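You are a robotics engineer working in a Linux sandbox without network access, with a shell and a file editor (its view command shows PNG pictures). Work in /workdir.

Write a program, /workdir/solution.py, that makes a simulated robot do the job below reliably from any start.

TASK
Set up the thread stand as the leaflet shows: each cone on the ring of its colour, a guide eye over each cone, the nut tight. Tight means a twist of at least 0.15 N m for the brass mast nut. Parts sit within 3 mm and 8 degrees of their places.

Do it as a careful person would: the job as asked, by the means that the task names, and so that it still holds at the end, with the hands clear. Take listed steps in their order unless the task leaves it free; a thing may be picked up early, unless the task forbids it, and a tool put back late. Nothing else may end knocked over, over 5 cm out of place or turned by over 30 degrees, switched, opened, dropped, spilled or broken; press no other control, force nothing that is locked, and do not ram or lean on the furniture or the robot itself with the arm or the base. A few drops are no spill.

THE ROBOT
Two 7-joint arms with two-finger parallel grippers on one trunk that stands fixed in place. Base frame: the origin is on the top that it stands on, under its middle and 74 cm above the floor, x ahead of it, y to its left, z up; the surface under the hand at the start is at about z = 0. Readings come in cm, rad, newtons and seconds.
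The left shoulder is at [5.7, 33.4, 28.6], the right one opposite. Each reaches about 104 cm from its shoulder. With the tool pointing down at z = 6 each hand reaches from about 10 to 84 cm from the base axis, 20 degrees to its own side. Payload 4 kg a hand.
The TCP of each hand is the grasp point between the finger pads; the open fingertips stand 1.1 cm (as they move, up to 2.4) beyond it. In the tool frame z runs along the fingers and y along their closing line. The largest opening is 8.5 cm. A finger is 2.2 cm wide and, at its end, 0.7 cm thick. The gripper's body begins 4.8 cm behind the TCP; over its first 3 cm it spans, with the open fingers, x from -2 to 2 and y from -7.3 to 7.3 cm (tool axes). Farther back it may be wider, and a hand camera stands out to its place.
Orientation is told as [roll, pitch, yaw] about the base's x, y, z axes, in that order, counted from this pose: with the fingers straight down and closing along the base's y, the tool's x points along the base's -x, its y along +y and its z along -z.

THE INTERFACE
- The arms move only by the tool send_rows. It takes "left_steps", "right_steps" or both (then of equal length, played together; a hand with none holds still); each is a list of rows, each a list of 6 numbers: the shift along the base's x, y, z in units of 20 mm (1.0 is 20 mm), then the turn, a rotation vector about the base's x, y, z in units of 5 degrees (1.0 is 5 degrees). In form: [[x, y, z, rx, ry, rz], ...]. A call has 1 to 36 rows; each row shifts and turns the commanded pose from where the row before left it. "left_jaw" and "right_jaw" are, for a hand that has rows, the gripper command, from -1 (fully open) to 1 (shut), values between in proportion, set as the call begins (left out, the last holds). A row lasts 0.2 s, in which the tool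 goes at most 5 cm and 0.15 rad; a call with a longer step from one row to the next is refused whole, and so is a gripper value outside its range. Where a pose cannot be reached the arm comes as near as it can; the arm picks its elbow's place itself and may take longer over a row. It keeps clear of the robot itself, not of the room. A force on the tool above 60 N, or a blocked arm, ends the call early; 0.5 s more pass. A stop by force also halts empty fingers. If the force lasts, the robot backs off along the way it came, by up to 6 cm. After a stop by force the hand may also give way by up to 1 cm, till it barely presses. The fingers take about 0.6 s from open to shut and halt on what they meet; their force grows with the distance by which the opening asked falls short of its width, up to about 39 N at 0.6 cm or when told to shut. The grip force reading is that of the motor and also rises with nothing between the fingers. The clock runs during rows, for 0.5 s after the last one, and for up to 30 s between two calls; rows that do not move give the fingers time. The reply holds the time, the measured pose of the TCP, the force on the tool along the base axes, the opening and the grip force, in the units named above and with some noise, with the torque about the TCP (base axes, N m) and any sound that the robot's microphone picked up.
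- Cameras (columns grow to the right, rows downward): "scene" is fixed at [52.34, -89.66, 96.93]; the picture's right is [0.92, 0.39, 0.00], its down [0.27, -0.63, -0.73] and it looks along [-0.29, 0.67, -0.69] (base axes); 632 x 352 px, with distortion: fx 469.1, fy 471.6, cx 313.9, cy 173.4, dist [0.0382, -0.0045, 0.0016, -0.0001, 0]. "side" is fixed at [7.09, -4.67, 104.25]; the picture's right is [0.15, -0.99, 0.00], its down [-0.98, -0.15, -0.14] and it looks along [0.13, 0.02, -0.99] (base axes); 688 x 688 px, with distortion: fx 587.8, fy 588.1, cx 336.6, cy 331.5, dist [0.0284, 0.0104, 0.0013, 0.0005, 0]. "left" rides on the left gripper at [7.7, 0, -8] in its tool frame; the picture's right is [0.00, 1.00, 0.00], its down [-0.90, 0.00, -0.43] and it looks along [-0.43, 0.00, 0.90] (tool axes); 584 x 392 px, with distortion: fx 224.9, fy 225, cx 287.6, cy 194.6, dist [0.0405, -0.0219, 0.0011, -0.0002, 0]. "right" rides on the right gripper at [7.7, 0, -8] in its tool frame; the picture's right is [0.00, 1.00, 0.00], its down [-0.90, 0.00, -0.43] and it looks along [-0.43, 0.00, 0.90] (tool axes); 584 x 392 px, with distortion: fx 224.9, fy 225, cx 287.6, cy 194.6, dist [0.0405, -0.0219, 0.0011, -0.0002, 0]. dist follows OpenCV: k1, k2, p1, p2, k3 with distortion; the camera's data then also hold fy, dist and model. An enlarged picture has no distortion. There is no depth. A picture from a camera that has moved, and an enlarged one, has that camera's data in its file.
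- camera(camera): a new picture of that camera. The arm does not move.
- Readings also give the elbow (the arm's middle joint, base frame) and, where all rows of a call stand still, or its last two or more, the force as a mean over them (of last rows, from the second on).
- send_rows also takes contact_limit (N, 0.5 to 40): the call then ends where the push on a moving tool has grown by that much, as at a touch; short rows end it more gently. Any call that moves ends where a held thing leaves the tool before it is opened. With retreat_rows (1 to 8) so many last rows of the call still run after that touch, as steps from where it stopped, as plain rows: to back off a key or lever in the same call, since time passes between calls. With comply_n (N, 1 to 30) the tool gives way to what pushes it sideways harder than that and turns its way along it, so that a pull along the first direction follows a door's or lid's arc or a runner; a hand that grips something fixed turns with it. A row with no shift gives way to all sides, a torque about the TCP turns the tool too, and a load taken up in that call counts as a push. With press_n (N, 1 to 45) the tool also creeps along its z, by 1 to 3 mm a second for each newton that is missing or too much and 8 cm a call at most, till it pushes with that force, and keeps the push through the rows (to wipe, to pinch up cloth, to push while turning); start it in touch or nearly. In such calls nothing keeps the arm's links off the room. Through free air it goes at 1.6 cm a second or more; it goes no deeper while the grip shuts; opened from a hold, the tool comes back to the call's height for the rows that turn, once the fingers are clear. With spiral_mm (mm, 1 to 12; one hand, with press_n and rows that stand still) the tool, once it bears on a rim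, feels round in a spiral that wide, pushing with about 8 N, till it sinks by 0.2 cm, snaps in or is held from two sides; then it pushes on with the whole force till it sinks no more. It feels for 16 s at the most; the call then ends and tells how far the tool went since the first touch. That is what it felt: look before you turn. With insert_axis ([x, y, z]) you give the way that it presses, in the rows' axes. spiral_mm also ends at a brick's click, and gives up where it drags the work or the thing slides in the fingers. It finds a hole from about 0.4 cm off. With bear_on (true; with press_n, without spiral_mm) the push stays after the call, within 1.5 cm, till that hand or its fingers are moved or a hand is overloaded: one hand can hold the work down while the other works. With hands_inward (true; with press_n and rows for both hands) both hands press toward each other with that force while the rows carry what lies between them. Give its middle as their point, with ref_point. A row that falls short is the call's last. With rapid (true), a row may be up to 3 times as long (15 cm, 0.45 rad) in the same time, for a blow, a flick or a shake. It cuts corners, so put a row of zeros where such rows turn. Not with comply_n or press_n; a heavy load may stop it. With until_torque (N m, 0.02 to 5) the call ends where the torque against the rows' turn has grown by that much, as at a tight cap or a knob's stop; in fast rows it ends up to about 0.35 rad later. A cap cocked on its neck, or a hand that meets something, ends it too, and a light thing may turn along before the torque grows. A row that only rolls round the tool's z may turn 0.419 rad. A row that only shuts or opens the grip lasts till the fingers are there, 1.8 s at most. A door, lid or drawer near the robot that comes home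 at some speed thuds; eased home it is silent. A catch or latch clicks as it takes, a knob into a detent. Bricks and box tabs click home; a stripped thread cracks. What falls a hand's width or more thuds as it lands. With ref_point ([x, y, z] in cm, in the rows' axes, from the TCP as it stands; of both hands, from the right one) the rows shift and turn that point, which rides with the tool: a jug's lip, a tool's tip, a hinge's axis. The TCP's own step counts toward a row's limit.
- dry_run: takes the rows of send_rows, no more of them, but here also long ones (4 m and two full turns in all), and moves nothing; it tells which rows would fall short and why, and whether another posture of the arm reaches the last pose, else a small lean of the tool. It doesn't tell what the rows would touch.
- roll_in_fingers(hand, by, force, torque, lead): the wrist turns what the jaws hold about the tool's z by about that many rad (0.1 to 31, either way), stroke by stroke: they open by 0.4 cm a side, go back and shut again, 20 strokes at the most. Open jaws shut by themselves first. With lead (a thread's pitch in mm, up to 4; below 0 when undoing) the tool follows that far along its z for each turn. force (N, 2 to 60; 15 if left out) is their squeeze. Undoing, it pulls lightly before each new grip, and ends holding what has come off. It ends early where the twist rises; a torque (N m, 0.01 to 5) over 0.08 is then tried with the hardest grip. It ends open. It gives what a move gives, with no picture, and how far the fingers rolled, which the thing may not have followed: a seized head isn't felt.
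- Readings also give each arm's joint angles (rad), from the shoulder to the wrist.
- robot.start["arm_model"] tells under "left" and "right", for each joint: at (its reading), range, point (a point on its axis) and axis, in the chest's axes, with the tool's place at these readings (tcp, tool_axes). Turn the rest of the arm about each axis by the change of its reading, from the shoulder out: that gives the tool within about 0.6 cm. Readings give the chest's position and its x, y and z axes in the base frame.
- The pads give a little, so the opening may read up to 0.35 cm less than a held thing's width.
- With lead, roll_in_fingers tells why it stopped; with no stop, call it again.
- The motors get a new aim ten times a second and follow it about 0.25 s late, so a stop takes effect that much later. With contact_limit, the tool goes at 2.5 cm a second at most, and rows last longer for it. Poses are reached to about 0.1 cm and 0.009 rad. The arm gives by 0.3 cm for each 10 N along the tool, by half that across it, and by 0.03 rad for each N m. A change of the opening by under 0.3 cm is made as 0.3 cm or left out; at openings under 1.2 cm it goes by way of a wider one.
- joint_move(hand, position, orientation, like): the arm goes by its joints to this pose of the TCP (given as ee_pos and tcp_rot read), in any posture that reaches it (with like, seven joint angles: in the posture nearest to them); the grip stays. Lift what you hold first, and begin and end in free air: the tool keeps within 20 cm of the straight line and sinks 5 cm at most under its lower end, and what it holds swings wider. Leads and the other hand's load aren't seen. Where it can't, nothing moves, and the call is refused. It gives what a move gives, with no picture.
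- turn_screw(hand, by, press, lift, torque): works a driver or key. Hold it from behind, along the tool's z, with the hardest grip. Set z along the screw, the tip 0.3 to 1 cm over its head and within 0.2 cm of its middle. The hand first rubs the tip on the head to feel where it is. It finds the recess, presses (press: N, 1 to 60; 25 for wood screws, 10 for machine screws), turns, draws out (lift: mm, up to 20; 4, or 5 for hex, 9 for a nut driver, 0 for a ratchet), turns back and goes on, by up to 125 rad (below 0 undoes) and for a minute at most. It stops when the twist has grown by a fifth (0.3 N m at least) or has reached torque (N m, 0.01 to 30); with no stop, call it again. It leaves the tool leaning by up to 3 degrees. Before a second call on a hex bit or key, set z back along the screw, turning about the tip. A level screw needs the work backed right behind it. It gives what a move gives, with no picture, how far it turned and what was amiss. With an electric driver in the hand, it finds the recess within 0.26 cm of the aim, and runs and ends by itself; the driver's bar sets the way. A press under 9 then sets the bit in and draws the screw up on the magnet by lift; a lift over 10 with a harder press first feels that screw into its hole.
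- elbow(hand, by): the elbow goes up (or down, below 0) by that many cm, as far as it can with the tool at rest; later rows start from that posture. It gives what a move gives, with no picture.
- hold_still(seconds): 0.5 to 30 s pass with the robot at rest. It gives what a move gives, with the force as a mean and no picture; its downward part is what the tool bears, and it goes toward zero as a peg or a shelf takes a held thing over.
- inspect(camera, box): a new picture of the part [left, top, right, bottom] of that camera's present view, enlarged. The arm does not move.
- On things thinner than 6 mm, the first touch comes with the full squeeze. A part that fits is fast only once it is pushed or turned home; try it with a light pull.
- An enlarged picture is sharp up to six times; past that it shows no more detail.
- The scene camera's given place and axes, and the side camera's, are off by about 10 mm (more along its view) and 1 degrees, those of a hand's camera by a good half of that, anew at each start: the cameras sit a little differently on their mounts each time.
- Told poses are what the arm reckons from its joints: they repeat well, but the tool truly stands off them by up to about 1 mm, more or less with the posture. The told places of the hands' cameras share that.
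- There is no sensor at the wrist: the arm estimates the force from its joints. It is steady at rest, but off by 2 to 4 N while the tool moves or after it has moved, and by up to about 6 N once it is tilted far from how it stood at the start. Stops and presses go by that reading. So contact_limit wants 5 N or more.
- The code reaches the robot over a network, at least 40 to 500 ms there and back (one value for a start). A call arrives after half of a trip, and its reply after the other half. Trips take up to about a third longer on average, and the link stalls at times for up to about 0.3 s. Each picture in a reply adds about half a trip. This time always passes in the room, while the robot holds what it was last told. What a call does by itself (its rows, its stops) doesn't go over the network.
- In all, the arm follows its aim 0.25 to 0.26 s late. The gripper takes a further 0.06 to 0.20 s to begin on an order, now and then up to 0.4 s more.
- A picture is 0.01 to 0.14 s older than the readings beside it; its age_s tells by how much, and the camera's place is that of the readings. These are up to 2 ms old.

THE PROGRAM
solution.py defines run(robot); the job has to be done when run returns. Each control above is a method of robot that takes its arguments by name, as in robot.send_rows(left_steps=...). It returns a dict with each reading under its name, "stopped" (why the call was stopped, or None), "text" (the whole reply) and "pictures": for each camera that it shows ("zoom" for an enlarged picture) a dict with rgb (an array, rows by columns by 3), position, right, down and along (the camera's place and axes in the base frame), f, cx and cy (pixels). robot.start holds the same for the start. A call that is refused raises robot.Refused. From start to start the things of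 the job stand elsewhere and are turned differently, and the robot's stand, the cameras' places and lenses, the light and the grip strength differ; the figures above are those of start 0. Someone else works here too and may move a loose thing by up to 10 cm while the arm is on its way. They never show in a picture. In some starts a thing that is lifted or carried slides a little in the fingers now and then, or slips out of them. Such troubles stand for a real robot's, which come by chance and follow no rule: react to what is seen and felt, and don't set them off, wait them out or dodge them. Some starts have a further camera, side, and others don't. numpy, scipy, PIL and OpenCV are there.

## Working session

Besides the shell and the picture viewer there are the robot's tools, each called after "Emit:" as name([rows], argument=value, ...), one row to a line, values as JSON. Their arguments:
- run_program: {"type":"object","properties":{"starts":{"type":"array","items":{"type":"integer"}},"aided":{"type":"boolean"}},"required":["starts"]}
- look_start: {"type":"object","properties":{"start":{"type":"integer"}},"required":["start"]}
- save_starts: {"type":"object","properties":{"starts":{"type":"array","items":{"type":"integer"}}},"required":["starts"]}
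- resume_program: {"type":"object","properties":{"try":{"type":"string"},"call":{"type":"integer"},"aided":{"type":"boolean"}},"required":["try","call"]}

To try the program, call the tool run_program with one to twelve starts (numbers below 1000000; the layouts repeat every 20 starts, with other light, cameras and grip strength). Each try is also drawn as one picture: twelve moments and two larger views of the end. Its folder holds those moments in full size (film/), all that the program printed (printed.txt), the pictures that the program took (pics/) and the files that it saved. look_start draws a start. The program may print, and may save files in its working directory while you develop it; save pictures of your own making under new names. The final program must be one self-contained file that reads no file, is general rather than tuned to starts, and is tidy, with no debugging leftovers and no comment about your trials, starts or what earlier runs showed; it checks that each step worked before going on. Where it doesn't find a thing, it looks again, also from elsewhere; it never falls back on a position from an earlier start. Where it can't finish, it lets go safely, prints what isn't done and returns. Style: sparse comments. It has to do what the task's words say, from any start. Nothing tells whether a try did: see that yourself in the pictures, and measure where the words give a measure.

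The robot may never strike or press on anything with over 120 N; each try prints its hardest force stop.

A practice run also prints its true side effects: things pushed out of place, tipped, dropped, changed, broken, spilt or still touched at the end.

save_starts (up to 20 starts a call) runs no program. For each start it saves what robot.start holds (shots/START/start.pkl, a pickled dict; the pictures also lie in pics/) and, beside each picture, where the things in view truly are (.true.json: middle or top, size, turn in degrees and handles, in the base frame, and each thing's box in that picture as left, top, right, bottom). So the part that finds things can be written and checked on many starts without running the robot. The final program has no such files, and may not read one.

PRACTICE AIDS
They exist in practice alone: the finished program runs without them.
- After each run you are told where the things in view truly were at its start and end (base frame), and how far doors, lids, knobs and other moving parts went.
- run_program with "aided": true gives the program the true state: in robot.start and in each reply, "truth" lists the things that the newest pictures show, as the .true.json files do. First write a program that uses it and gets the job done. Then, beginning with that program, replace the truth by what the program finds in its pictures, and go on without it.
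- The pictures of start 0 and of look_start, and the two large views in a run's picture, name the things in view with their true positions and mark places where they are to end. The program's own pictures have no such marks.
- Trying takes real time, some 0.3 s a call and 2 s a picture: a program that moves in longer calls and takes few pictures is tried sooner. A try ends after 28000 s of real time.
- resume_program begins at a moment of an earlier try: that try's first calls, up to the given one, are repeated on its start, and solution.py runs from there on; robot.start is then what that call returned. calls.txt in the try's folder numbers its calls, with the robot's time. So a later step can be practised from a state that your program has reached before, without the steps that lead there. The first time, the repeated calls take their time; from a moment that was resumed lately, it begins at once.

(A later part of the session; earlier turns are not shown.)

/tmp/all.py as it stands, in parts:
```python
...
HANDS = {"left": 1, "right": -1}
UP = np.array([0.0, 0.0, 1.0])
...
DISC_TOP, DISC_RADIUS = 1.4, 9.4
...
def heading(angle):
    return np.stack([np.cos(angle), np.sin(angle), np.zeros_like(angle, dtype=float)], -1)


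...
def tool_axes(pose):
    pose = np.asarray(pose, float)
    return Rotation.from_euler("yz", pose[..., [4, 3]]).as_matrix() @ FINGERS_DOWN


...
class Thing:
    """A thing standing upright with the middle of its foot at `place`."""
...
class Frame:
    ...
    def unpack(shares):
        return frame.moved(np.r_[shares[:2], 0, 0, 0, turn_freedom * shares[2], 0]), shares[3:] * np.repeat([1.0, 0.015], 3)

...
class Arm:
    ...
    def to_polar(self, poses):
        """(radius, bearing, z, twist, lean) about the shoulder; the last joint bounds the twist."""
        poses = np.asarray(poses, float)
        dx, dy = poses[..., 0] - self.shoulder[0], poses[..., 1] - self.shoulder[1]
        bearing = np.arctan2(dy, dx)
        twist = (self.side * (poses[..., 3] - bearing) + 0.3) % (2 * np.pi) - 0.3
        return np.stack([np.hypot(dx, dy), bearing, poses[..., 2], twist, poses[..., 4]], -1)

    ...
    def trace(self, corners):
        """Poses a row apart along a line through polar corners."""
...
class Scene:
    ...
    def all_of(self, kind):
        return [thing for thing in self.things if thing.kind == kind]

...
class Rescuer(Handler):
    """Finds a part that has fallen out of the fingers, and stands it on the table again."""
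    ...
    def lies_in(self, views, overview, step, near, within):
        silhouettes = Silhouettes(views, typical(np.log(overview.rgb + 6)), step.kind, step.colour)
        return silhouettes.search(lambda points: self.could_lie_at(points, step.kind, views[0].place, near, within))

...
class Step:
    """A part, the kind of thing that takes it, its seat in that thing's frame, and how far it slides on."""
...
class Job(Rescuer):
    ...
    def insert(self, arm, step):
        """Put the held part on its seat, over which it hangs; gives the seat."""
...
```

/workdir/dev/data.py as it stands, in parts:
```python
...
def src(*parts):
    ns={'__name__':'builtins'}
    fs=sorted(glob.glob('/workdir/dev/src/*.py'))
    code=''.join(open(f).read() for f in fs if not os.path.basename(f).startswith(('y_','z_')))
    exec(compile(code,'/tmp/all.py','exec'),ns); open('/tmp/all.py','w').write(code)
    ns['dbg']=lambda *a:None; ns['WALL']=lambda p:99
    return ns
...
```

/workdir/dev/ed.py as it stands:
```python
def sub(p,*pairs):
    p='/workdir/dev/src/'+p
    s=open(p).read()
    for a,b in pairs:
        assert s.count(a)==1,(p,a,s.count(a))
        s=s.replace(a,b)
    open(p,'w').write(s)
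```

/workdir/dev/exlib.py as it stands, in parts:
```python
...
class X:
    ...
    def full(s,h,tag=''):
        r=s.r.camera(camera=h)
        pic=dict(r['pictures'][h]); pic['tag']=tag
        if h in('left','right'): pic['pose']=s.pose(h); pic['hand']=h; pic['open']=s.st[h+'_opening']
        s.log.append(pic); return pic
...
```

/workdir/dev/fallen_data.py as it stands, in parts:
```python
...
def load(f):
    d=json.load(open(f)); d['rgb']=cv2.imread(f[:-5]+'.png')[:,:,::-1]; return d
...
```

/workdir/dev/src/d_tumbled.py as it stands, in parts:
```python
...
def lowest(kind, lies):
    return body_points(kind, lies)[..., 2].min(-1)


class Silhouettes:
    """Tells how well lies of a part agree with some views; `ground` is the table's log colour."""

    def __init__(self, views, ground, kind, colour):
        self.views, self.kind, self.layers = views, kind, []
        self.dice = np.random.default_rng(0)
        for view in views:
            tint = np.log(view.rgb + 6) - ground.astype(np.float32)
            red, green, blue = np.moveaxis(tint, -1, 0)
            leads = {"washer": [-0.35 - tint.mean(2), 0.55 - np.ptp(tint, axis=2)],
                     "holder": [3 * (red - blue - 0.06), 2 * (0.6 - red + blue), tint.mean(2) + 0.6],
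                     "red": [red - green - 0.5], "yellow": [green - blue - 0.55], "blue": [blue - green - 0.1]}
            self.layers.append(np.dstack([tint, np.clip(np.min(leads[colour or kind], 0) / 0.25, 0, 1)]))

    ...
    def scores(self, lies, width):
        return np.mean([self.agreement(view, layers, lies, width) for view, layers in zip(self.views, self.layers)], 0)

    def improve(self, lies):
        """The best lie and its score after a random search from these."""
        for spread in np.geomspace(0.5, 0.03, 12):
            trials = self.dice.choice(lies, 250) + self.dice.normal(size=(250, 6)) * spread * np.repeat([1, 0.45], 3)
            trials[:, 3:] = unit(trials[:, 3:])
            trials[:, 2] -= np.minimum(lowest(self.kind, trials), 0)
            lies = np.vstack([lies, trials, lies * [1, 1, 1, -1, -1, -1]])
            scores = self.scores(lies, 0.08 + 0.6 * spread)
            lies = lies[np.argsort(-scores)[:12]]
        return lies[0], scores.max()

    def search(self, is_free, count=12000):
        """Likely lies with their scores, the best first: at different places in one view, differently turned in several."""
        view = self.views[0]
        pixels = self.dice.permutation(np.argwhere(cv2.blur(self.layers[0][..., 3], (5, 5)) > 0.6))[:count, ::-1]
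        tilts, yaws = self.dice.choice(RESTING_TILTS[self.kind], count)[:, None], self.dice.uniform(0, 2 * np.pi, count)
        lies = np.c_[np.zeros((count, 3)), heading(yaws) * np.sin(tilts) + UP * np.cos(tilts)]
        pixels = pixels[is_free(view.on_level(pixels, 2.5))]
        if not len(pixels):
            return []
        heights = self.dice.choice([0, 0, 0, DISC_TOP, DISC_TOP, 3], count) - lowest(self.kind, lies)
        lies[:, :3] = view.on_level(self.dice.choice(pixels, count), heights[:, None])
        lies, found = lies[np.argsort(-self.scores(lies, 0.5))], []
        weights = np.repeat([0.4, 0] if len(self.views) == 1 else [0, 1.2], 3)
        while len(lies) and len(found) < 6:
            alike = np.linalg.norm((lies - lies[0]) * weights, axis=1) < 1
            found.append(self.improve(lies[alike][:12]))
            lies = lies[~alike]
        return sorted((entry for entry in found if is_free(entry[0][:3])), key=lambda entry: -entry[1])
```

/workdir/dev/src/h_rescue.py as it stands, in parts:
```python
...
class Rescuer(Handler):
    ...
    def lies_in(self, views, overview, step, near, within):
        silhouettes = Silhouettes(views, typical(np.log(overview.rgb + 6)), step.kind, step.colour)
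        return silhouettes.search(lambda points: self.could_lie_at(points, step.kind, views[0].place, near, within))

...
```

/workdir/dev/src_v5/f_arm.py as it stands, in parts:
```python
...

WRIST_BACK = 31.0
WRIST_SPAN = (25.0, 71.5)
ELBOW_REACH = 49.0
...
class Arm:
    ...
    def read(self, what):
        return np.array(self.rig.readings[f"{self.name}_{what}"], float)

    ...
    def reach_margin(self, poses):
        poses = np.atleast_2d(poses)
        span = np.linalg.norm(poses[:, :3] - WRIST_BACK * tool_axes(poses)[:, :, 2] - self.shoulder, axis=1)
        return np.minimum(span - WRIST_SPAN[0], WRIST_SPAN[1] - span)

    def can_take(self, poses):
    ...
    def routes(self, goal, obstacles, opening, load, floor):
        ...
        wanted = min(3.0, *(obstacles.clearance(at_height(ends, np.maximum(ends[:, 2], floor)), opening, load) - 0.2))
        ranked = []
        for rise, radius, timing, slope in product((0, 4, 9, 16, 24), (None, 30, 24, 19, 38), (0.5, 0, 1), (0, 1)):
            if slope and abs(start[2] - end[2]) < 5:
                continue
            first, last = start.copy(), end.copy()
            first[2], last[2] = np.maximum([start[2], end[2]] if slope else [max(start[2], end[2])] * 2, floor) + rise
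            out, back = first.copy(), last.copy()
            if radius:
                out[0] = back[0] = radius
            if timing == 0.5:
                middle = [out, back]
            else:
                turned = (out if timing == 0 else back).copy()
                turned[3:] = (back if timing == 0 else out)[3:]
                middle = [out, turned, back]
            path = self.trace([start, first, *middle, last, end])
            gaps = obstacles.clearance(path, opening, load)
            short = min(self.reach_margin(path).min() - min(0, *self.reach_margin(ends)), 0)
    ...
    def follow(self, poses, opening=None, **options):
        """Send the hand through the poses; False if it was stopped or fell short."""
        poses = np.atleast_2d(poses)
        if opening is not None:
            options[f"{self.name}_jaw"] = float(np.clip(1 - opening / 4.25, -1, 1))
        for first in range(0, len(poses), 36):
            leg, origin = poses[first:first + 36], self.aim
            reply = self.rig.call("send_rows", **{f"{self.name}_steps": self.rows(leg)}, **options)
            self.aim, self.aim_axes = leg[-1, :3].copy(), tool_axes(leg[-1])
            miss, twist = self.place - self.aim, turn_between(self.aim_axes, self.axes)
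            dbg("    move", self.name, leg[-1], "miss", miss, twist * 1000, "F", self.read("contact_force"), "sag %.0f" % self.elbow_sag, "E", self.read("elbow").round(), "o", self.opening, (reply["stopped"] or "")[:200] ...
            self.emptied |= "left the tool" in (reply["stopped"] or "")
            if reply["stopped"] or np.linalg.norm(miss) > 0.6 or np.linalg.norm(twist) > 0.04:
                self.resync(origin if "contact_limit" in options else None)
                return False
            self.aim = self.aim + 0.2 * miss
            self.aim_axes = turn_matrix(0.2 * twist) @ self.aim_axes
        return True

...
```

```bash
cd /workdir; cat dev/t_reach.py | head -30; cat > /tmp/w.py <<'E'
import sys; sys.path.insert(0,'/workdir/dev')
from data import *
S=src(); globals().update({k:v for k,v in S.items() if not k.startswith('__')})
class A(Arm):
    def __init__(s,name): s.name=name; s.side=HANDS[name]; s.shoulder=np.array([6,33.2*s.side,28.6])
def wrist(a,poses):
    t=tool_axes(poses)[:,:,2]; W=poses[:,:3]-31*t-a.shoulder; D=np.linalg.norm(W,axis=1)
    el=np.arcsin(W[:,2]/D); az=np.arctan2(W[:,1],W[:,0])
    pitch=el-np.arccos(np.clip((D*D+31.4**2-42.1**2)/(2*D*31.4),-1,1))
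    f=heading(az)*np.cos(pitch)[:,None]+UP*np.sin(pitch)[:,None]; s=heading(az+np.pi/2); d=np.cross(s,f)
    td,ts,tf=[(t*v).sum(1) for v in (d,s,f)]
    return np.c_[np.degrees(np.c_[az,pitch,np.arctan2(ts,td),np.arccos(tf)]),td,ts,D]
a=A('right')
P=np.array([[26.6,26.18,8.21,-0.39,-0.26],[26.6,26.18,21,-0.39,-0.26],[27.01,25.07,21,-2.75,1.3],[27.01,25.07,5.5,-2.75,1.3],[27.01,25.07,21,-2.75,1.3],[27.01,25.07,42,-2.75,1.3],[41.58,-48.22,42.,-4.38,0.33],[23.57,-57.98,42.,-4.94,0.]])
path=a.trace(a.to_polar(P))
print(np.c_[path,wrist(a,path)][::2])
E
python3 /tmp/w.py
```

```text
import sys,pickle,time; sys.path.insert(0,'/workdir/dev')
from data import *; from layouts import layout
S=src(); S.update(STATE=lambda *a:None); globals().update({k:v for k,v in S.items() if not k.startswith('__')})
NAMES={'felt washer':'washer','cone holder':'holder','thread cone':'cone','thread guide':'guide','brass mast nut':'nut','mast block':'block','stand base':'base','stand mast':'mast'}
class R:
    Refused=Exception
def make(n):
    r=R(); r.start=pickle.load(open('/workdir/shots/%d/start.pkl'%n,'rb')); job=Job(r); job.things=[]
    for t in layout(n):
        k=next((v for a,v in NAMES.items() if t['name'].endswith(a)),None); yaw=np.radians(t['yaw']+90); c=np.array(t['centre'],float)
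        if t['name']=='leaflet': job.leaflets=[(*(c-9.65*heading(yaw))[:2],yaw)]
        if k:
            p=c*[1,1,0]+(0.8*UP if k=='mast' else 0)
            if k=='guide': p=p-1.4*heading(yaw)
            job.things.append(Thing(k,p,yaw if KINDS[k].period else 0,t['name'].split()[0] if k=='cone' else ''))
    job.base=job.all_of('base')[0]
    for s,c in zip([s for s in job.steps if s.kind=='cone'],('blue','red','yellow')): s.colour=c
    return job
if __name__=='__main__':
  for n in map(int,sys.argv[1:]) if sys.argv[1:] else range(20):
    job=make(n); out=[]; t0=time.time()
    for step in job.steps:
        host=job.fitted(step.host); seat=Thing(step.kind,host.place+host.axes@step.seat,host.yaw,step.colour)
        leans=LEANS if step.host=='base' else LEANS[:1]
        options=[(t,job.transfers(t,seat,leans)) for t in job.loose(step.kind,step.colour)]
        thing,ways=min(options,key=lambda o:o[1][0][0] if o[1] else np.inf)
        if ways: out.append('%s%s%d/%.0f'%(step.kind[0],ways[0][1].name[0].upper(),round(np.degrees(ways[0][2])),ways[0][0]))
        else:
            c=[(job.stance_costs(a,thing,l).min()+9*abs(l),a.name[0],round(np.degrees(l))) for a in job.arms for l in LEANS]
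            out.append('%s:RELAY(%.0f,%s,%d)'%(step.kind,*min(c)))
[[  26.6    26.18   11.41   -0.39   -0.26   78.03  -21.17  -15.4    72.19    0.92   -0.25   65.06]
 [  26.6    26.18   17.8    -0.39   -0.26   78.03  -12.51  -14.85   80.55    0.95   -0.25   66.61]
 [  26.62   26.13   21.     -0.5    -0.19   75.89   -6.42  -10.31   86.36    0.98   -0.18   67.98]
 [  26.66   26.02   21.     -0.73   -0.04   71.73   -7.24   -1.97   83.61    0.99   -0.03   67.36]
 [  26.7    25.92   21.     -0.95    0.11   68.04  -11.7     5.57   74.92    0.96    0.09   65.  ]
 [  26.74   25.81   21.     -1.18    0.26   65.26  -18.35   12.36   61.99    0.86    0.19   61.11]
 [  26.78   25.7    21.     -1.4     0.41   63.95  -26.14   18.8    46.07    0.68    0.23   56.07]
 [  26.82   25.6    21.     -1.63    0.56   64.86  -34.49   25.12   27.77    0.42    0.2    50.47]
 [  26.86   25.49   21.     -1.85    0.71   68.77  -43.03   26.87    7.45    0.12    0.06   45.17]
 [  26.9    25.39   21.     -2.08    0.85   75.89  -51.21 -129.13   14.39   -0.16   -0.19   41.33]
 [  26.93   25.28   21.     -2.3     1.     84.85  -57.77 -119.54   35.35   -0.29   -0.5    40.2 ]
 [  26.97   25.18   21.     -2.53    1.15   92.91  -60.92 -106.61   53.58   -0.23   -0.77   42.36]
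 [  27.01   25.07   21.     -2.75    1.3    98.01  -59.87  -94.49   69.4    -0.07   -0.93   47.34]
 [  27.01   25.07   14.8    -2.75    1.3    98.01  -66.9   -97.07   70.11   -0.12   -0.93   47.65]
 [  27.01   25.07    8.6    -2.75    1.3    98.01  -72.59  -99.07   70.91   -0.15   -0.93   48.76]
 [  27.01   25.07    8.6    -2.75    1.3    98.01  -72.59  -99.07   70.91   -0.15   -0.93   48.76]
 [  27.01   25.07   14.8    -2.75    1.3    98.01  -66.9   -97.07   70.11   -0.12   -0.93   47.65]
 [  27.01   25.07   21.     -2.75    1.3    98.01  -59.87  -94.49   69.4    -0.07   -0.93   47.34]
 [  27.01   25.07   27.     -2.75    1.3    98.01  -52.    -91.5    68.99   -0.02   -0.93   47.8 ]
 [  27.01   25.07   33.     -2.75    1.3    98.01  -43.34  -88.17   69.01    0.03   -0.93   49.  ]
 [  27.01   25.07   39.     -2.75    1.3    98.01  -34.1   -84.68   69.59    0.09   -0.93   50.89]
 [  29.92   23.06   42.     -2.81    1.27   94.92  -28.25  -80.64   69.55    0.15   -0.92   51.92]
 [  35.27   18.64   42.     -2.92    1.2    88.62  -26.    -75.96   68.66    0.23   -0.9    51.71]
 [  39.94   13.73   42.     -3.03    1.13   82.16  -23.65  -71.16   68.08    0.3    -0.88   51.6 ]
 [  43.89    8.46   42.     -3.14    1.07   75.53  -21.24  -66.3    67.82    0.37   -0.85   51.59]
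 [  47.1     2.9    42.     -3.26    1.     68.74  -18.8   -61.4    67.88    0.44   -0.81   51.66]
 [  49.56   -2.84   42.     -3.37    0.93   61.76  -16.35  -56.5    68.25    0.51   -0.77   51.79]
 [  51.27   -8.67   42.     -3.48    0.87   54.6   -13.94  -51.65   68.93    0.58   -0.73   51.97]
 [  52.23  -14.48   42.     -3.59    0.8    47.25  -11.6   -46.87   69.88    0.64   -0.69   52.19]
 [  52.49  -20.2    42.     -3.71    0.73   39.7    -9.33  -42.18   71.08    0.7    -0.64   52.44]
 [  52.06  -25.74   42.     -3.82    0.66   31.95   -7.18  -37.61   72.5     0.76   -0.58   52.7 ]
 [  51.    -31.01   42.     -3.93    0.6    24.     -5.17  -33.15   74.13    0.81   -0.53   52.96]
 [  49.36  -35.95   42.     -4.04    0.53   15.86   -3.3   -28.82   75.93    0.85   -0.47   53.22]
 [  47.2   -40.5    42.     -4.16    0.46    7.52   -1.61  -24.62   77.88    0.89   -0.41   53.46]
 [  44.58  -44.6    42.     -4.27    0.4    -1.01   -0.11  -20.57   79.97    0.92   -0.35   53.67]
 [  41.58  -48.22   42.     -4.38    0.33   -9.71    1.19  -16.66   82.17    0.95   -0.28   53.85]
 [  36.77  -52.4    42.     -4.54    0.24  -22.23    2.64  -11.45   85.46    0.98   -0.2    53.97]
 [  31.57  -55.47   42.     -4.7     0.14  -35.04    3.64   -6.57   88.89    0.99   -0.11   54.  ]
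 [  26.23  -57.42   42.     -4.86    0.05  -48.08    4.15   -2.08   92.42    1.     -0.04   53.9 ]]
```

```bash
cd /workdir; cp solution.py /tmp/sol_exp.py; sed -n 200,222p runs/023_start343/calls.txt; cat > solution.py <<'E'
import numpy as np
def run(robot):
    s=robot.start
    print(s["right_joint angles"], s["right_ee_pos"], s["right_tcp_rot"], s["right_elbow"])
    j=np.array(s["right_joint angles"])
    for like in ([j[0],j[1],j[2],j[3],0,1.3,0],):
        try:
            r=robot.joint_move(hand="right",position=list(s["right_ee_pos"]),orientation=list(s["right_tcp_rot"]),like=[float(v) for v in like])
            print(r["text"])
        except robot.Refused as e:
            print("refused",e)
E
```

```text
200 239.4 s dry_run
201 247.9 s send_rows
202 248.0 s dry_run
203 248.0 s dry_run
204 248.1 s dry_run
205 248.2 s dry_run
206 249.5 s send_rows
207 253.5 s send_rows
208 255.0 s send_rows
209 255.1 s inspect
210 257.0 s send_rows
211 257.6 s dry_run
212 265.2 s send_rows
213 268.2 s send_rows
214 268.3 s inspect
215 269.7 s send_rows
216 271.6 s send_rows
217 271.6 s dry_run
218 279.4 s send_rows
219 282.0 s send_rows
220 282.0 s dry_run
221 285.8 s send_rows
222 285.9 s inspect
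```

Emit:
resume_program(try="023_start343", call=219, aided=true)

```text
start 343: the program ran to its end; ended at 282 s after 1 calls; force stops 0; side effects: none; picture: runs/024_start343/film.png
truly, at the start (base frame, cm): thread stand base middle [24.2, 6.3, 2.7], turned -89.0 degrees; felt washer middle [17.5, 28.3, 0.4], turned 29.0 degrees; cone holder middle [13.4, -17.7, 1.7], turned -90.0 degrees; felt washer middle [28.1, 25.6, 0.4], turned -20.0 degrees; cone holder middle [33.7, -8.4, 1.7], turned 156.0 degrees; felt washer middle [28.9, 39.4, 0.4], turned 19.0 degrees; cone holder middle [13.4, -10.1, 1.7], turned -97.0 degrees; blue thread cone middle [40.4, 30.2, 5.0], turned -41.0 degrees; red thread cone middle [25.0, -10.4, 5.0], turned -82.0 degrees; yellow thread cone middle [40.0, 17.8, 5.0], turned 13.0 degrees; stand mast middle [42.1, 5.6, 10.1], turned -87.0 degrees; thread guide middle [31.5, -22.7, 0.8], turned -55.0 degrees; brass mast nut middle [5.8, 12.8, 0.7], turned -68.0 degrees; light switch rocker middle [68.4, 55.0, 45.3], turned to 7.0 degrees (shut -7.0, open 7.0); green thread cone middle [43.0, -17.0, 5.0], turned 90.0 degrees; mast block middle [42.1, 5.6, 1.8], turned -87.0 degrees
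truly, at the end (base frame, cm): thread stand base middle [24.2, 6.3, 2.7], turned -89.0 degrees; felt washer middle [17.5, 28.3, 0.4], turned 29.0 degrees; cone holder middle [13.4, -17.7, 1.7], turned -90.0 degrees; felt washer middle [29.5, 6.4, 1.8], turned -18.0 degrees; cone holder middle [33.7, -8.4, 1.7], turned 156.0 degrees; felt washer middle [28.9, 39.4, 0.4], turned 19.0 degrees; cone holder middle [13.4, -10.1, 1.7], turned -97.0 degrees; blue thread cone middle [28.1, 25.5, 5.0], turned -173.0 degrees; red thread cone middle [25.0, -10.4, 5.0], turned -82.0 degrees; yellow thread cone middle [40.0, 17.8, 5.0], turned 13.0 degrees; stand mast middle [42.1, 5.6, 10.1], turned -87.0 degrees; thread guide middle [31.5, -22.7, 0.8], turned -55.0 degrees; brass mast nut middle [5.8, 12.8, 0.7], turned -68.0 degrees; form plate middle [21.5, -62.5, 1.3], turned -84.0 degrees; chest section middle [22.8, -49.5, 1.2], turned -79.0 degrees; belly section middle [31.1, -62.0, 1.2], turned -95.0 degrees
truly, parts that move: light switch rocker turns from -7 (shut) to 7 (open) degrees: 7 at the start, 7 to 7 on the way, 7 at the end
[0.175, -0.093, 1.042, 1.541, -3.065, -1.648, 2.217] [23.55, -57.98, 42.02] [-0.002, -0.002, 1.346] [2.79, -34.41, 70.49]
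refused it found no way there; nothing moved
```

```bash
cd /workdir/dev; cp -r src src_v6; python3 t_reach.py > /tmp/before.txt 2>&1; python3 - <<'E'
from ed import sub
sub('f_arm.py',
('WRIST_BACK = 31.0\n','UPPER_ARM, FOREARM, WRIST_BACK = 42.1, 31.4, 31.0\n'),
('''        poses = np.atleast_2d(poses)
        span = np.linalg.norm(poses[:, :3] - WRIST_BACK * tool_axes(poses)[:, :, 2] - self.shoulder, axis=1)
        return np.minimum(span - WRIST_SPAN[0], WRIST_SPAN[1] - span)
''','''        """How far poses are from the ends of the reach, and from a tool in line with the forearm, which flips the wrist."""
        poses = np.atleast_2d(poses)
        tools = tool_axes(poses)[:, :, 2]
        wrists = poses[:, :3] - WRIST_BACK * tools - self.shoulder
        span, bearing = np.linalg.norm(wrists, axis=1), np.arctan2(wrists[:, 1], wrists[:, 0])
        pitch = np.arcsin(wrists[:, 2] / span) - np.arccos(np.clip((span**2 + FOREARM**2 - UPPER_ARM**2) / (2 * span * FOREARM), -1, 1))
        under = np.sum(tools * heading(bearing), 1) * np.sin(pitch) - tools[:, 2] * np.cos(pitch)
        aside = np.abs(np.sum(tools * heading(bearing + np.pi / 2), 1))
        return np.minimum.reduce([span - WRIST_SPAN[0], WRIST_SPAN[1] - span, 20 * (under + 0.7 * aside - 0.15)])
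'''),
('''            if radius:
                out[0] = back[0] = radius
''','''            for corner in (out, back):
                corner[0], corner[4] = radius or corner[0], corner[4] * (abs(corner[4]) < 0.8)
'''))
E
python3 t_reach.py > /tmp/after.txt 2>&1; diff /tmp/before.txt /tmp/after.txt | cut -c1-200; cat /tmp/after.txt | cut -c1-160
```

```text
1,20c1,20
< 0 wR0/2 wR8/3 wR-15/6 hL0/2 hL0/2 hL15/4 cL0/1 cL0/1 cL0/1 mR0/1 gL0/2 nR0/1 6s
< 1 wR0/1 wL0/1 wL-8/3 hL0/1 hL0/2 hL22/5 cL0/1 cR0/1 cR0/1 mL0/1 gR0/2 nR0/1 10s
< 2 wR0/1 wL0/1 wL-8/3 hL0/1 hR0/1 hL0/1 cL0/1 cL0/1 cR0/1 mR0/1 gR0/2 nR0/1 6s
< 3 wR0/1 wL-8/3 wR-8/6 hL0/1 hL0/1 hR0/1 cL0/1 cR0/0 cR0/1 mR0/1 gL0/2 nR0/1 6s
< 4 wR0/1 wR0/1 wR0/3 hL0/3 hR-8/3 hL22/5 cL0/1 cR0/1 cL0/1 mR0/1 guide:RELAY(3,r,-22) nR0/2 6s
< 5 wL0/1 wL-8/3 wR0/4 hR-8/4 hR-15/6 hL-22/8 cL0/1 cR0/0 cL0/1 mR0/0 gL0/3 nR0/2 5s
< 6 wL0/1 wL-8/4 wL22/6 hL0/2 hL-15/7 hR36/7 cL0/0 cL0/2 cL-15/4 mL0/1 gL0/3 nut:RELAY(0,r,0) 5s
< 7 wL0/1 wL0/1 wL0/1 hL0/2 hL15/4 hR-30/10 cL0/1 cR0/1 cR0/1 mL0/1 gR0/3 nR0/2 7s
< 8 wR0/1 wR0/2 wR-22/8 hL0/1 hL0/1 hL8/3 cR0/1 cL0/3 cL0/1 mL0/1 gR0/2 nR0/1 6s
< 9 wL0/2 wL0/1 wL0/1 hL0/1 hL0/1 hL8/3 cL0/1 cL0/1 cR0/1 mL0/1 gR0/2 nR0/4 6s
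< 10 wR0/1 wL0/1 wR0/1 hR0/1 hL0/2 hL-8/4 cR0/1 cL0/1 cR0/1 mL0/1 gR0/2 nL0/1 6s
< 11 wR0/1 wL0/1 wR-8/5 hL0/1 hR0/2 hL15/4 cR29/6 cR0/1 cL0/1 mR0/1 gL0/3 nL0/1 7s
< 12 wL0/2 wL0/1 wR-8/6 hL0/1 hL0/3 hL15/4 cR0/1 cR0/1 cL0/1 mL0/1 gR0/2 nR0/2 6s
< 13 wR0/2 wR0/2 wR-30/11 hR0/1 hL-8/4 hL0/1 cR0/1 cR0/1 cL0/1 mR0/1 gL0/2 nL0/2 5s
< 14 wL0/1 wL0/1 wR0/3 hR0/1 hL0/1 hL0/2 cL0/1 cR0/1 cR0/1 mL0/1 guide:RELAY(5,r,-30) nR0/4 5s
< 15 wR0/1 wR0/2 wR-30/10 hR0/1 hL0/2 hL36/8 cL0/1 cR0/1 cL0/1 mL0/1 gL0/4 nR0/2 4s
< 16 wR0/2 wR-15/7 wR44/9 hL0/1 hL0/2 hR-22/7 cL0/1 cL0/1 cL0/1 mR0/1 gR0/3 nL0/1 5s
< 17 wL0/1 wR0/1 wR15/4 hR0/2 hL0/2 hL22/6 cL0/1 cR0/0 cL0/1 mR0/1 gL0/2 nL0/1 5s
< 18 wR0/1 wR0/1 wL-8/3 hL0/1 hL0/1 hL15/4 cL0/1 cR0/1 cR0/1 mR0/1 gR0/2 nL0/7 5s
< 19 wL0/1 wR0/1 wL0/1 hR0/1 hR0/1 hR0/2 cL0/1 cL0/0 cR0/1 mL0/0 guide:RELAY(2,r,-8) nut:RELAY(5,r,-30) 5s
---
> 0 wR0/2 wR8/3 wR-15/6 hL0/2 hL0/2 hL15/4 cL0/1 cL0/1 cL0/1 mR0/1 gL0/2 nR0/1 5s
> 1 wL0/1 wR0/1 wL-8/3 hL0/1 hL0/2 hL22/6 cL0/1 cR0/1 cR0/1 mL0/1 gR0/3 nR0/1 5s
> 2 wR0/1 wL0/1 wL-8/3 hL0/1 hR0/1 hL0/1 cL0/1 cL0/1 cR0/1 mR0/1 gL0/2 nR0/1 5s
> 3 wR0/1 wL-8/3 wR-8/6 hL0/1 hL0/1 hR0/1 cL0/1 cR0/0 cR0/1 mR0/1 gL0/2 nR0/1 5s
> 4 wR0/1 wR0/1 wR-8/3 hL0/3 hR-8/3 hL22/5 cL0/1 cR0/1 cL0/1 mR0/1 guide:RELAY(3,r,-22) nR0/2 5s
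> 5 wR8/2 wL-8/3 wR0/4 hR-8/4 hR-15/6 hL-22/8 cL0/1 cR0/0 cL0/1 mR0/0 gL0/3 nR0/2 5s
> 6 wL0/2 wL-8/4 wL22/6 hL0/2 hL-15/7 hR36/7 cL0/0 cL0/2 cL-15/4 mL0/1 gL0/5 nut:RELAY(0,r,0) 5s
> 7 wR0/1 wL0/1 wL0/1 hL0/2 hL15/4 hR-30/10 cL0/1 cR0/1 cR0/1 mL0/1 gR0/5 nR0/2 5s
> 8 wR0/1 wR0/2 wR-22/8 hL0/1 hL0/1 hL8/3 cR0/1 cL0/3 cL0/1 mL0/1 gR0/3 nR0/1 5s
> 9 wL0/2 wL0/1 wL0/1 hL0/1 hL0/1 hL8/3 cL0/1 cL0/1 cR0/1 mL0/1 gR0/3 nut:RELAY(1,l,8) 5s
> 10 wR0/1 wL0/2 wL8/3 hR0/1 hL0/2 hL-8/4 cR0/1 cL0/1 cR0/1 mL0/1 gR0/4 nL0/1 7s
> 11 wR0/1 wL0/2 wR-8/5 hL0/1 hR0/2 hL15/4 cR29/6 cR0/1 cL0/1 mR0/1 gL0/3 nL0/1 5s
> 12 wL0/2 wR0/1 wR-8/6 hL0/1 hL0/3 hL15/4 cR0/1 cR0/1 cL0/1 mL0/1 gR0/4 nR0/2 6s
> 13 wR0/2 wR0/2 wR-30/11 hL0/1 hR0/2 hL0/1 cR0/1 cR0/1 cL0/1 mR0/1 gL0/2 nL0/2 5s
> 14 wL0/1 wL0/1 wR0/3 hR0/2 hL0/1 hL0/2 cL0/1 cR0/1 cR0/1 mL0/1 guide:RELAY(5,r,-30) nR0/4 6s
> 15 wR0/1 wR0/2 wR-30/10 hR0/1 hL0/2 hR-30/9 cL0/1 cR0/1 cL0/1 mL0/1 gL0/4 nR0/2 7s
> 16 wR0/2 wR-15/7 wR-30/10 hL0/1 hL0/2 hR-22/7 cL0/1 cL0/1 cL0/1 mR0/1 gL0/3 nL0/1 9s
> 17 wR0/2 wL0/1 wR15/4 hR0/2 hL0/2 hL22/6 cL0/1 cR0/0 cL0/1 mR0/1 gL0/2 nL0/1 10s
> 18 wR0/1 wR0/1 wL-8/3 hL0/1 hL0/1 hL15/4 cL0/1 cR0/1 cR0/1 mR0/1 gL0/2 nL0/7 10s
> 19 wL0/1 wL0/1 wR0/2 hR0/1 hR0/1 hR0/2 cL0/1 cL0/0 cR0/1 mL0/0 guide:RELAY(2,r,-8) nut:RELAY(5,r,-30) 8s
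0 wR0/2 wR8/3 wR-15/6 hL0/2 hL0/2 hL15/4 cL0/1 cL0/1 cL0/1 mR0/1 gL0/2 nR0/1 5s
1 wL0/1 wR0/1 wL-8/3 hL0/1 hL0/2 hL22/6 cL0/1 cR0/1 cR0/1 mL0/1 gR0/3 nR0/1 5s
2 wR0/1 wL0/1 wL-8/3 hL0/1 hR0/1 hL0/1 cL0/1 cL0/1 cR0/1 mR0/1 gL0/2 nR0/1 5s
3 wR0/1 wL-8/3 wR-8/6 hL0/1 hL0/1 hR0/1 cL0/1 cR0/0 cR0/1 mR0/1 gL0/2 nR0/1 5s
4 wR0/1 wR0/1 wR-8/3 hL0/3 hR-8/3 hL22/5 cL0/1 cR0/1 cL0/1 mR0/1 guide:RELAY(3,r,-22) nR0/2 5s
5 wR8/2 wL-8/3 wR0/4 hR-8/4 hR-15/6 hL-22/8 cL0/1 cR0/0 cL0/1 mR0/0 gL0/3 nR0/2 5s
6 wL0/2 wL-8/4 wL22/6 hL0/2 hL-15/7 hR36/7 cL0/0 cL0/2 cL-15/4 mL0/1 gL0/5 nut:RELAY(0,r,0) 5s
7 wR0/1 wL0/1 wL0/1 hL0/2 hL15/4 hR-30/10 cL0/1 cR0/1 cR0/1 mL0/1 gR0/5 nR0/2 5s
8 wR0/1 wR0/2 wR-22/8 hL0/1 hL0/1 hL8/3 cR0/1 cL0/3 cL0/1 mL0/1 gR0/3 nR0/1 5s
9 wL0/2 wL0/1 wL0/1 hL0/1 hL0/1 hL8/3 cL0/1 cL0/1 cR0/1 mL0/1 gR0/3 nut:RELAY(1,l,8) 5s
10 wR0/1 wL0/2 wL8/3 hR0/1 hL0/2 hL-8/4 cR0/1 cL0/1 cR0/1 mL0/1 gR0/4 nL0/1 7s
11 wR0/1 wL0/2 wR-8/5 hL0/1 hR0/2 hL15/4 cR29/6 cR0/1 cL0/1 mR0/1 gL0/3 nL0/1 5s
12 wL0/2 wR0/1 wR-8/6 hL0/1 hL0/3 hL15/4 cR0/1 cR0/1 cL0/1 mL0/1 gR0/4 nR0/2 6s
13 wR0/2 wR0/2 wR-30/11 hL0/1 hR0/2 hL0/1 cR0/1 cR0/1 cL0/1 mR0/1 gL0/2 nL0/2 5s
14 wL0/1 wL0/1 wR0/3 hR0/2 hL0/1 hL0/2 cL0/1 cR0/1 cR0/1 mL0/1 guide:RELAY(5,r,-30) nR0/4 6s
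15 wR0/1 wR0/2 wR-30/10 hR0/1 hL0/2 hR-30/9 cL0/1 cR0/1 cL0/1 mL0/1 gL0/4 nR0/2 7s
16 wR0/2 wR-15/7 wR-30/10 hL0/1 hL0/2 hR-22/7 cL0/1 cL0/1 cL0/1 mR0/1 gL0/3 nL0/1 9s
17 wR0/2 wL0/1 wR15/4 hR0/2 hL0/2 hL22/6 cL0/1 cR0/0 cL0/1 mR0/1 gL0/2 nL0/1 10s
18 wR0/1 wR0/1 wL-8/3 hL0/1 hL0/1 hL15/4 cL0/1 cR0/1 cR0/1 mR0/1 gL0/2 nL0/7 10s
19 wL0/1 wL0/1 wR0/2 hR0/1 hR0/1 hR0/2 cL0/1 cL0/0 cR0/1 mL0/0 guide:RELAY(2,r,-8) nut:RELAY(5,r,-30) 8s
```

```bash
cd /workdir/dev; cp src_v6/f_arm.py src/f_arm.py; python3 - <<'E'
from ed import sub
sub('f_arm.py',
('''            if radius:
                out[0] = back[0] = radius
''','''            # Swinging round with a far leaning hand would flip the wrist.
            for corner in (out, back):
                corner[0], corner[4] = radius or corner[0], corner[4] * (abs(corner[4]) < 0.8)
'''),
('"E", self.read("elbow").round(), "o"','"E", self.read("elbow").round(), "j", self.read("joint angles")[4:6], "o"'))
E
cat > t_lie.py <<'E'
import sys,time; sys.path.insert(0,'/workdir/dev')
from data import *; from fallen_data import *
from multiprocessing import Pool
S=src(); globals().update({k:v for k,v in S.items() if not k.startswith('__')})
FS=sorted(glob.glob('/workdir/runs/%s*/lie*.pkl'%sys.argv[1]))
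def job_of(e):
    job=Rescuer.__new__(Rescuer); job.things=[Thing(**t) for t in e['things']]; job.leaflets=e['leaflets']; job.base=job.all_of('base')[0]
    return job
def one(f):
    e=pickle.load(open(f,'rb'))
    if e['kind'] not in sys.argv[2:] or len(e['near'])<2: return None
    job=job_of(e); views=[unpack(S,w) for w in e['near']]; full=unpack(S,e['full'])
    step=Step(e['kind'],'',None,0,e['colour'])
    found=job.lies_in(views,full,step,e['place'],3)
    lie,sc=found[0] if found else (np.r_[e['place'],0,0,1],0)
    t=e['true']; err=lie[:3]-t['centre'] if t else np.full(3,99)
    return np.linalg.norm((e['place']-t['centre'])[:2])<3, sc, "%s %s %s old %.2f new %.2f at %s err %s tilt %.0f true %d"%(f.split('/')[-2][9:],f[-7:-4],e['kind'],e['score'],sc,lie[:3],err,np.degrees(np.arccos(lie[5])),t['tilt'])
if __name__=='__main__':
    R=[r for r in Pool(2).map(one,FS) if r]
    for r in R:
        if r[0]: print('T',r[2])
    for r in sorted([r for r in R if not r[0]],key=lambda r:-r[1])[:12]: print('F',r[2])
E
nproc; python3 - <<'E'
import sys; sys.path.insert(0,'/workdir/dev')
import cv2,numpy as np,glob
fs=['runs/023_start341/fit057a.jpg','runs/023_start341/fit051a.jpg','runs/023_start342/fit095a.jpg','runs/023_start343/fit089a.jpg','runs/023_start343/fit095a.jpg']
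ims=[cv2.imread('/workdir/'+f) for f in fs]
ims=[np.pad(i,((0,0),(0,876-i.shape[1]),(0,0))) for i in ims]
cv2.imwrite('/tmp/a.png',np.vstack(ims))
E
```

```text
2
```

View /tmp/a.png

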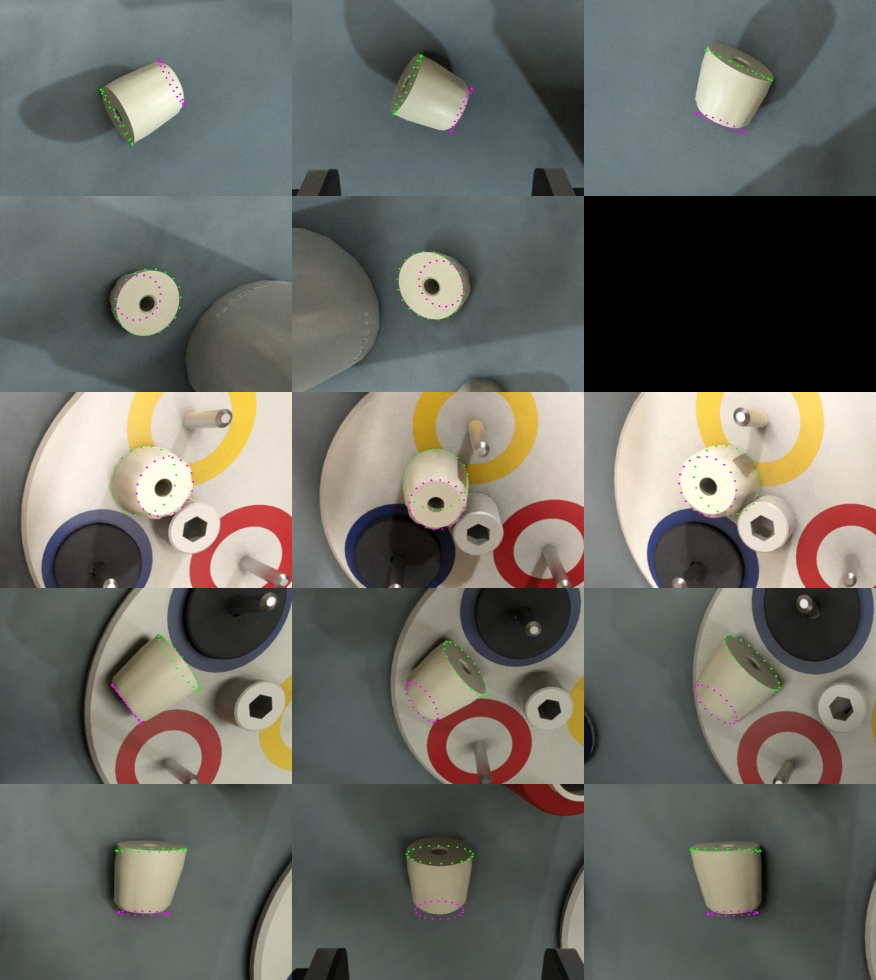

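```bash
cd /workdir/dev; python3 - <<'E'
from ed import sub
sub('d_tumbled.py',
('''    """Tells how well lies of a part agree with some views; `ground` is the table's log colour."""

    def __init__(self, views, ground, kind, colour):
        self.views, self.kind, self.layers = views, kind, []
''','''    """Tells how well lies of a part agree with some views; `ground` is the table's log colour."""

    def __init__(self, views, ground, kind, colour, base_place):
        self.views, self.kind, self.base_place, self.layers = views, kind, base_place, []
'''),
('tint.mean(2) + 0.6]','tint.mean(2) + 1.1]'),
('''    def improve(self, lies):''','''    def unsunk(self, lies):
        """The lies, lifted out of the table and the base."""
        on_disc = np.linalg.norm(lies[:, :2] - self.base_place[:2], axis=1) < DISC_RADIUS - 1.5
        return lies + np.outer(np.maximum(DISC_TOP * on_disc - lowest(self.kind, lies), 0), np.eye(6)[2])

    def improve(self, lies):'''),
('''            trials[:, 2] -= np.minimum(lowest(self.kind, trials), 0)
            lies = np.vstack([lies, trials, lies * [1, 1, 1, -1, -1, -1]])
''','''            lies = self.unsunk(np.vstack([lies, trials, lies * [1, 1, 1, -1, -1, -1]]))
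'''),
('''        lies, found = lies[np.argsort(-self.scores(lies, 0.5))], []
''','''        lies, found = lies[np.argsort(-self.scores(self.unsunk(lies), 0.5))], []
'''))
sub('h_rescue.py',
('step.kind, step.colour)\n        return silhouettes','step.kind, step.colour, self.base.place)\n        return silhouettes'))
E
time python3 t_lie.py 023 holder
```

```text
T 340 049 holder old 0.77 new 0.78 at [  6.96 -24.45   1.91] err [ 0.06 -0.05  0.11] tilt 95 true 97
T 340 053 holder old 0.76 new 0.77 at [  6.95 -24.41   1.81] err [ 0.05 -0.01  0.01] tilt 98 true 97
T 340 057 holder old 0.72 new 0.77 at [  6.96 -24.51   1.77] err [ 0.06 -0.11 -0.03] tilt 95 true 97
T 340 061 holder old 0.69 new 0.77 at [  7.   -24.46   1.75] err [ 0.1  -0.06 -0.05] tilt 96 true 97
T 341 057 holder old 0.54 new 0.55 at [  8.11 -17.6    2.27] err [ 0.11 -0.1   0.47] tilt 81 true 97
T 341 081 holder old 0.58 new 0.70 at [  8.07 -17.62   1.88] err [ 0.07 -0.12  0.08] tilt 98 true 97
T 341 087 holder old 0.69 new 0.69 at [  8.1  -16.54   1.76] err [-0.   -0.24 -0.04] tilt 97 true 97
T 342 095 holder old 0.48 new 0.49 at [31.04  1.97  3.24] err [0.04 0.07 0.14] tilt 2 true 0
T 342 120 holder old 0.54 new 0.58 at [31.06  1.96  3.34] err [0.06 0.06 0.24] tilt 4 true 0
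T 342 140 holder old 0.45 new 0.58 at [31.04  1.93  3.4 ] err [0.04 0.03 0.3 ] tilt 3 true 0
T 342 162 holder old 0.52 new 0.57 at [31.1   1.94  3.22] err [0.1  0.04 0.12] tilt 4 true 0
T 343 058 holder old 0.77 new 0.77 at [18.01 -8.47  2.01] err [-0.09 -0.17  0.21] tilt 96 true 97
T 343 089 holder old 0.56 new 0.57 at [27.14 11.64  3.44] err [-0.06 -0.16  0.24] tilt 98 true 97
T 343 095 holder old 0.52 new 0.71 at [33.73 -8.5   1.98] err [-0.17 -0.1   0.18] tilt 94 true 97
F 341 051 holder old 0.83 new 0.85 at [ 13.48 -27.26   2.01] err [-5.42  6.44  0.31] tilt 179 true 0
F 342 164 holder old 0.32 new 0.35 at [ 28.01 -47.88   2.05] err [  3.41 -35.98   0.35] tilt 90 true 0
F 341 060 holder old 0.39 new 0.35 at [20.16 -4.16  3.26] err [ -9.64 -13.86   1.56] tilt 5 true 0
F 342 143 holder old 0.00 new 0.34 at [ 47.73 -48.95   1.95] err [ 23.13 -37.05   0.25] tilt 90 true 0
F 342 099 holder old 0.33 new 0.34 at [ 47.76 -49.25   1.78] err [ 23.16 -37.35   0.08] tilt 104 true 0
F 342 170 holder old 0.32 new 0.34 at [ 47.67 -49.24   1.78] err [ 23.07 -37.34   0.08] tilt 96 true 0
F 342 154 holder old 0.29 new 0.34 at [29.44  1.48  3.37] err [-1.56 -0.42  0.27] tilt 113 true 0
F 341 062 holder old 0.34 new 0.33 at [ 28.21 -61.89   1.74] err [  9.31 -28.19   0.04] tilt 99 true 0
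F 342 127 holder old 0.31 new 0.32 at [ 47.68 -49.23   1.79] err [ 23.08 -37.33   0.09] tilt 93 true 0
F 342 139 holder old 0.32 new 0.32 at [ 27.74 -47.3    2.52] err [  3.14 -35.4    0.82] tilt 76 true 0
F 342 110 holder old 0.29 new 0.32 at [ 27.45 -47.85   2.09] err [  2.85 -35.95   0.39] tilt 111 true 0
F 341 068 holder old 0.32 new 0.32 at [ 47.43 -59.36   1.64] err [ 28.53 -25.66  -0.06] tilt 97 true 0
real	2m37.794s
user	4m25.053s
sys	0m32.697s
```

```bash
cd /workdir; for r in 015 016 017 018 019 020 021; do for d in runs/${r}_*; do s=$(grep -h "^DROP" $d/dbg.txt | awk '{print $2 $3}' | tr '\n' ' '); [ -n "$s" ] && echo "$d $s $(tail -1 $d/dbg.txt | cut -c1-60)"; done; done; ls -d runs/01[5-9]_* runs/02[01]_* | wc -l
```

```text
runs/015_start0 washer[24.76,34.66,5.91]    fit washer  [23.78,-4.48,1.37] yaw 0.005 match 1.00 #158 c
runs/016_start202 washer[26.06,11.28,15.78] cone[46.79,-3.86,11.61]  END [] 922.2 
runs/016_start204 washer[13.48,11.29,5.08]  END [] 741.2 
runs/016_start205 washer[35.42,15.73,15.76] washer[30.23,40.54,15.91] cone[49.56,16.41,21.76]  END [] 866.0 
runs/016_start211 washer[14.36,23.05,5.86]  END [] 799.7 
runs/016_start214 cone[40.79,-2.42,12.19] guide[35.44,-38.72,16.85]  END [] 755.6 
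runs/016_start218 cone[43.58,-4.84,25.59]  END [] 876.6 
runs/016_start219 washer[1.3,-16.42,31.83] guide[26.27,-43.71,11.24] guide[26.25,-43.41,6.87]  END ['fitting the guide', 'fitting the nut', 'tightening the
runs/017_start223 washer[28.19,25.46,15.78]  END ['fitting the washer', 'fitting the washer', 'fitting th
runs/017_start229 washer[34.13,13.14,7.96]  END [] 768.2 
runs/017_start236 washer[6.3,21.15,4.51] holder[19.16,-17.44,17.04]  END ['fitting the holder', 'fitting the blue cone', 'fitting
runs/018_start223 washer[21.42,1.42,6.06]  END [] 708.6 
runs/018_start241 cone[46.21,4.23,12.65] cone[45.93,4.08,12.72]  END [] 844.1 
runs/019_start264 guide[30.32,-28.09,7.83]  END [] 822.1 
runs/019_start269 cone[33.32,22.92,12.68]  END [] 790.5 
runs/019_start274 cone[32.79,-28.24,12.62] guide[11.71,-45.65,7.24]  END [] 828.0 
runs/020_start293 washer[15.18,4.63,8.99]  END [] 788.9 
runs/020_start298 washer[27.86,0.32,5.58]  END [] 739.0 
runs/021_start320 washer[14.74,11.89,25.34]  END [] 799.2 
runs/021_start322 guide[34.91,-22.29,5.93]  END [] 877.0 
runs/021_start324 cone[30.31,0.45,22.87]  END ['fitting the yellow cone', 'fitting the mast', 'fitting
runs/021_start326 washer[28.26,51.07,9.74] cone[32.48,78.37,12.84] guide[29.27,21.04,7.45]  END ["setting the guide's eyes over the cones"] 875.9 
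runs/021_start329 cone[36.64,15.42,12.61]  END ['fitting the blue cone', 'fitting the red cone', 'fitti
runs/021_start330 washer[36.61,16.89,14.72] washer[19.07,-0.86,9.14] holder[34.63,-20.,9.06] cone[28.22,-12.07,23.66]  END ['fitting the red cone', 'fitting the mast', 'fitting th
runs/021_start331 holder[35.82,2.64,12.18]  END ['fitting the holder', 'fitting the yellow cone', 'fitti
69
```

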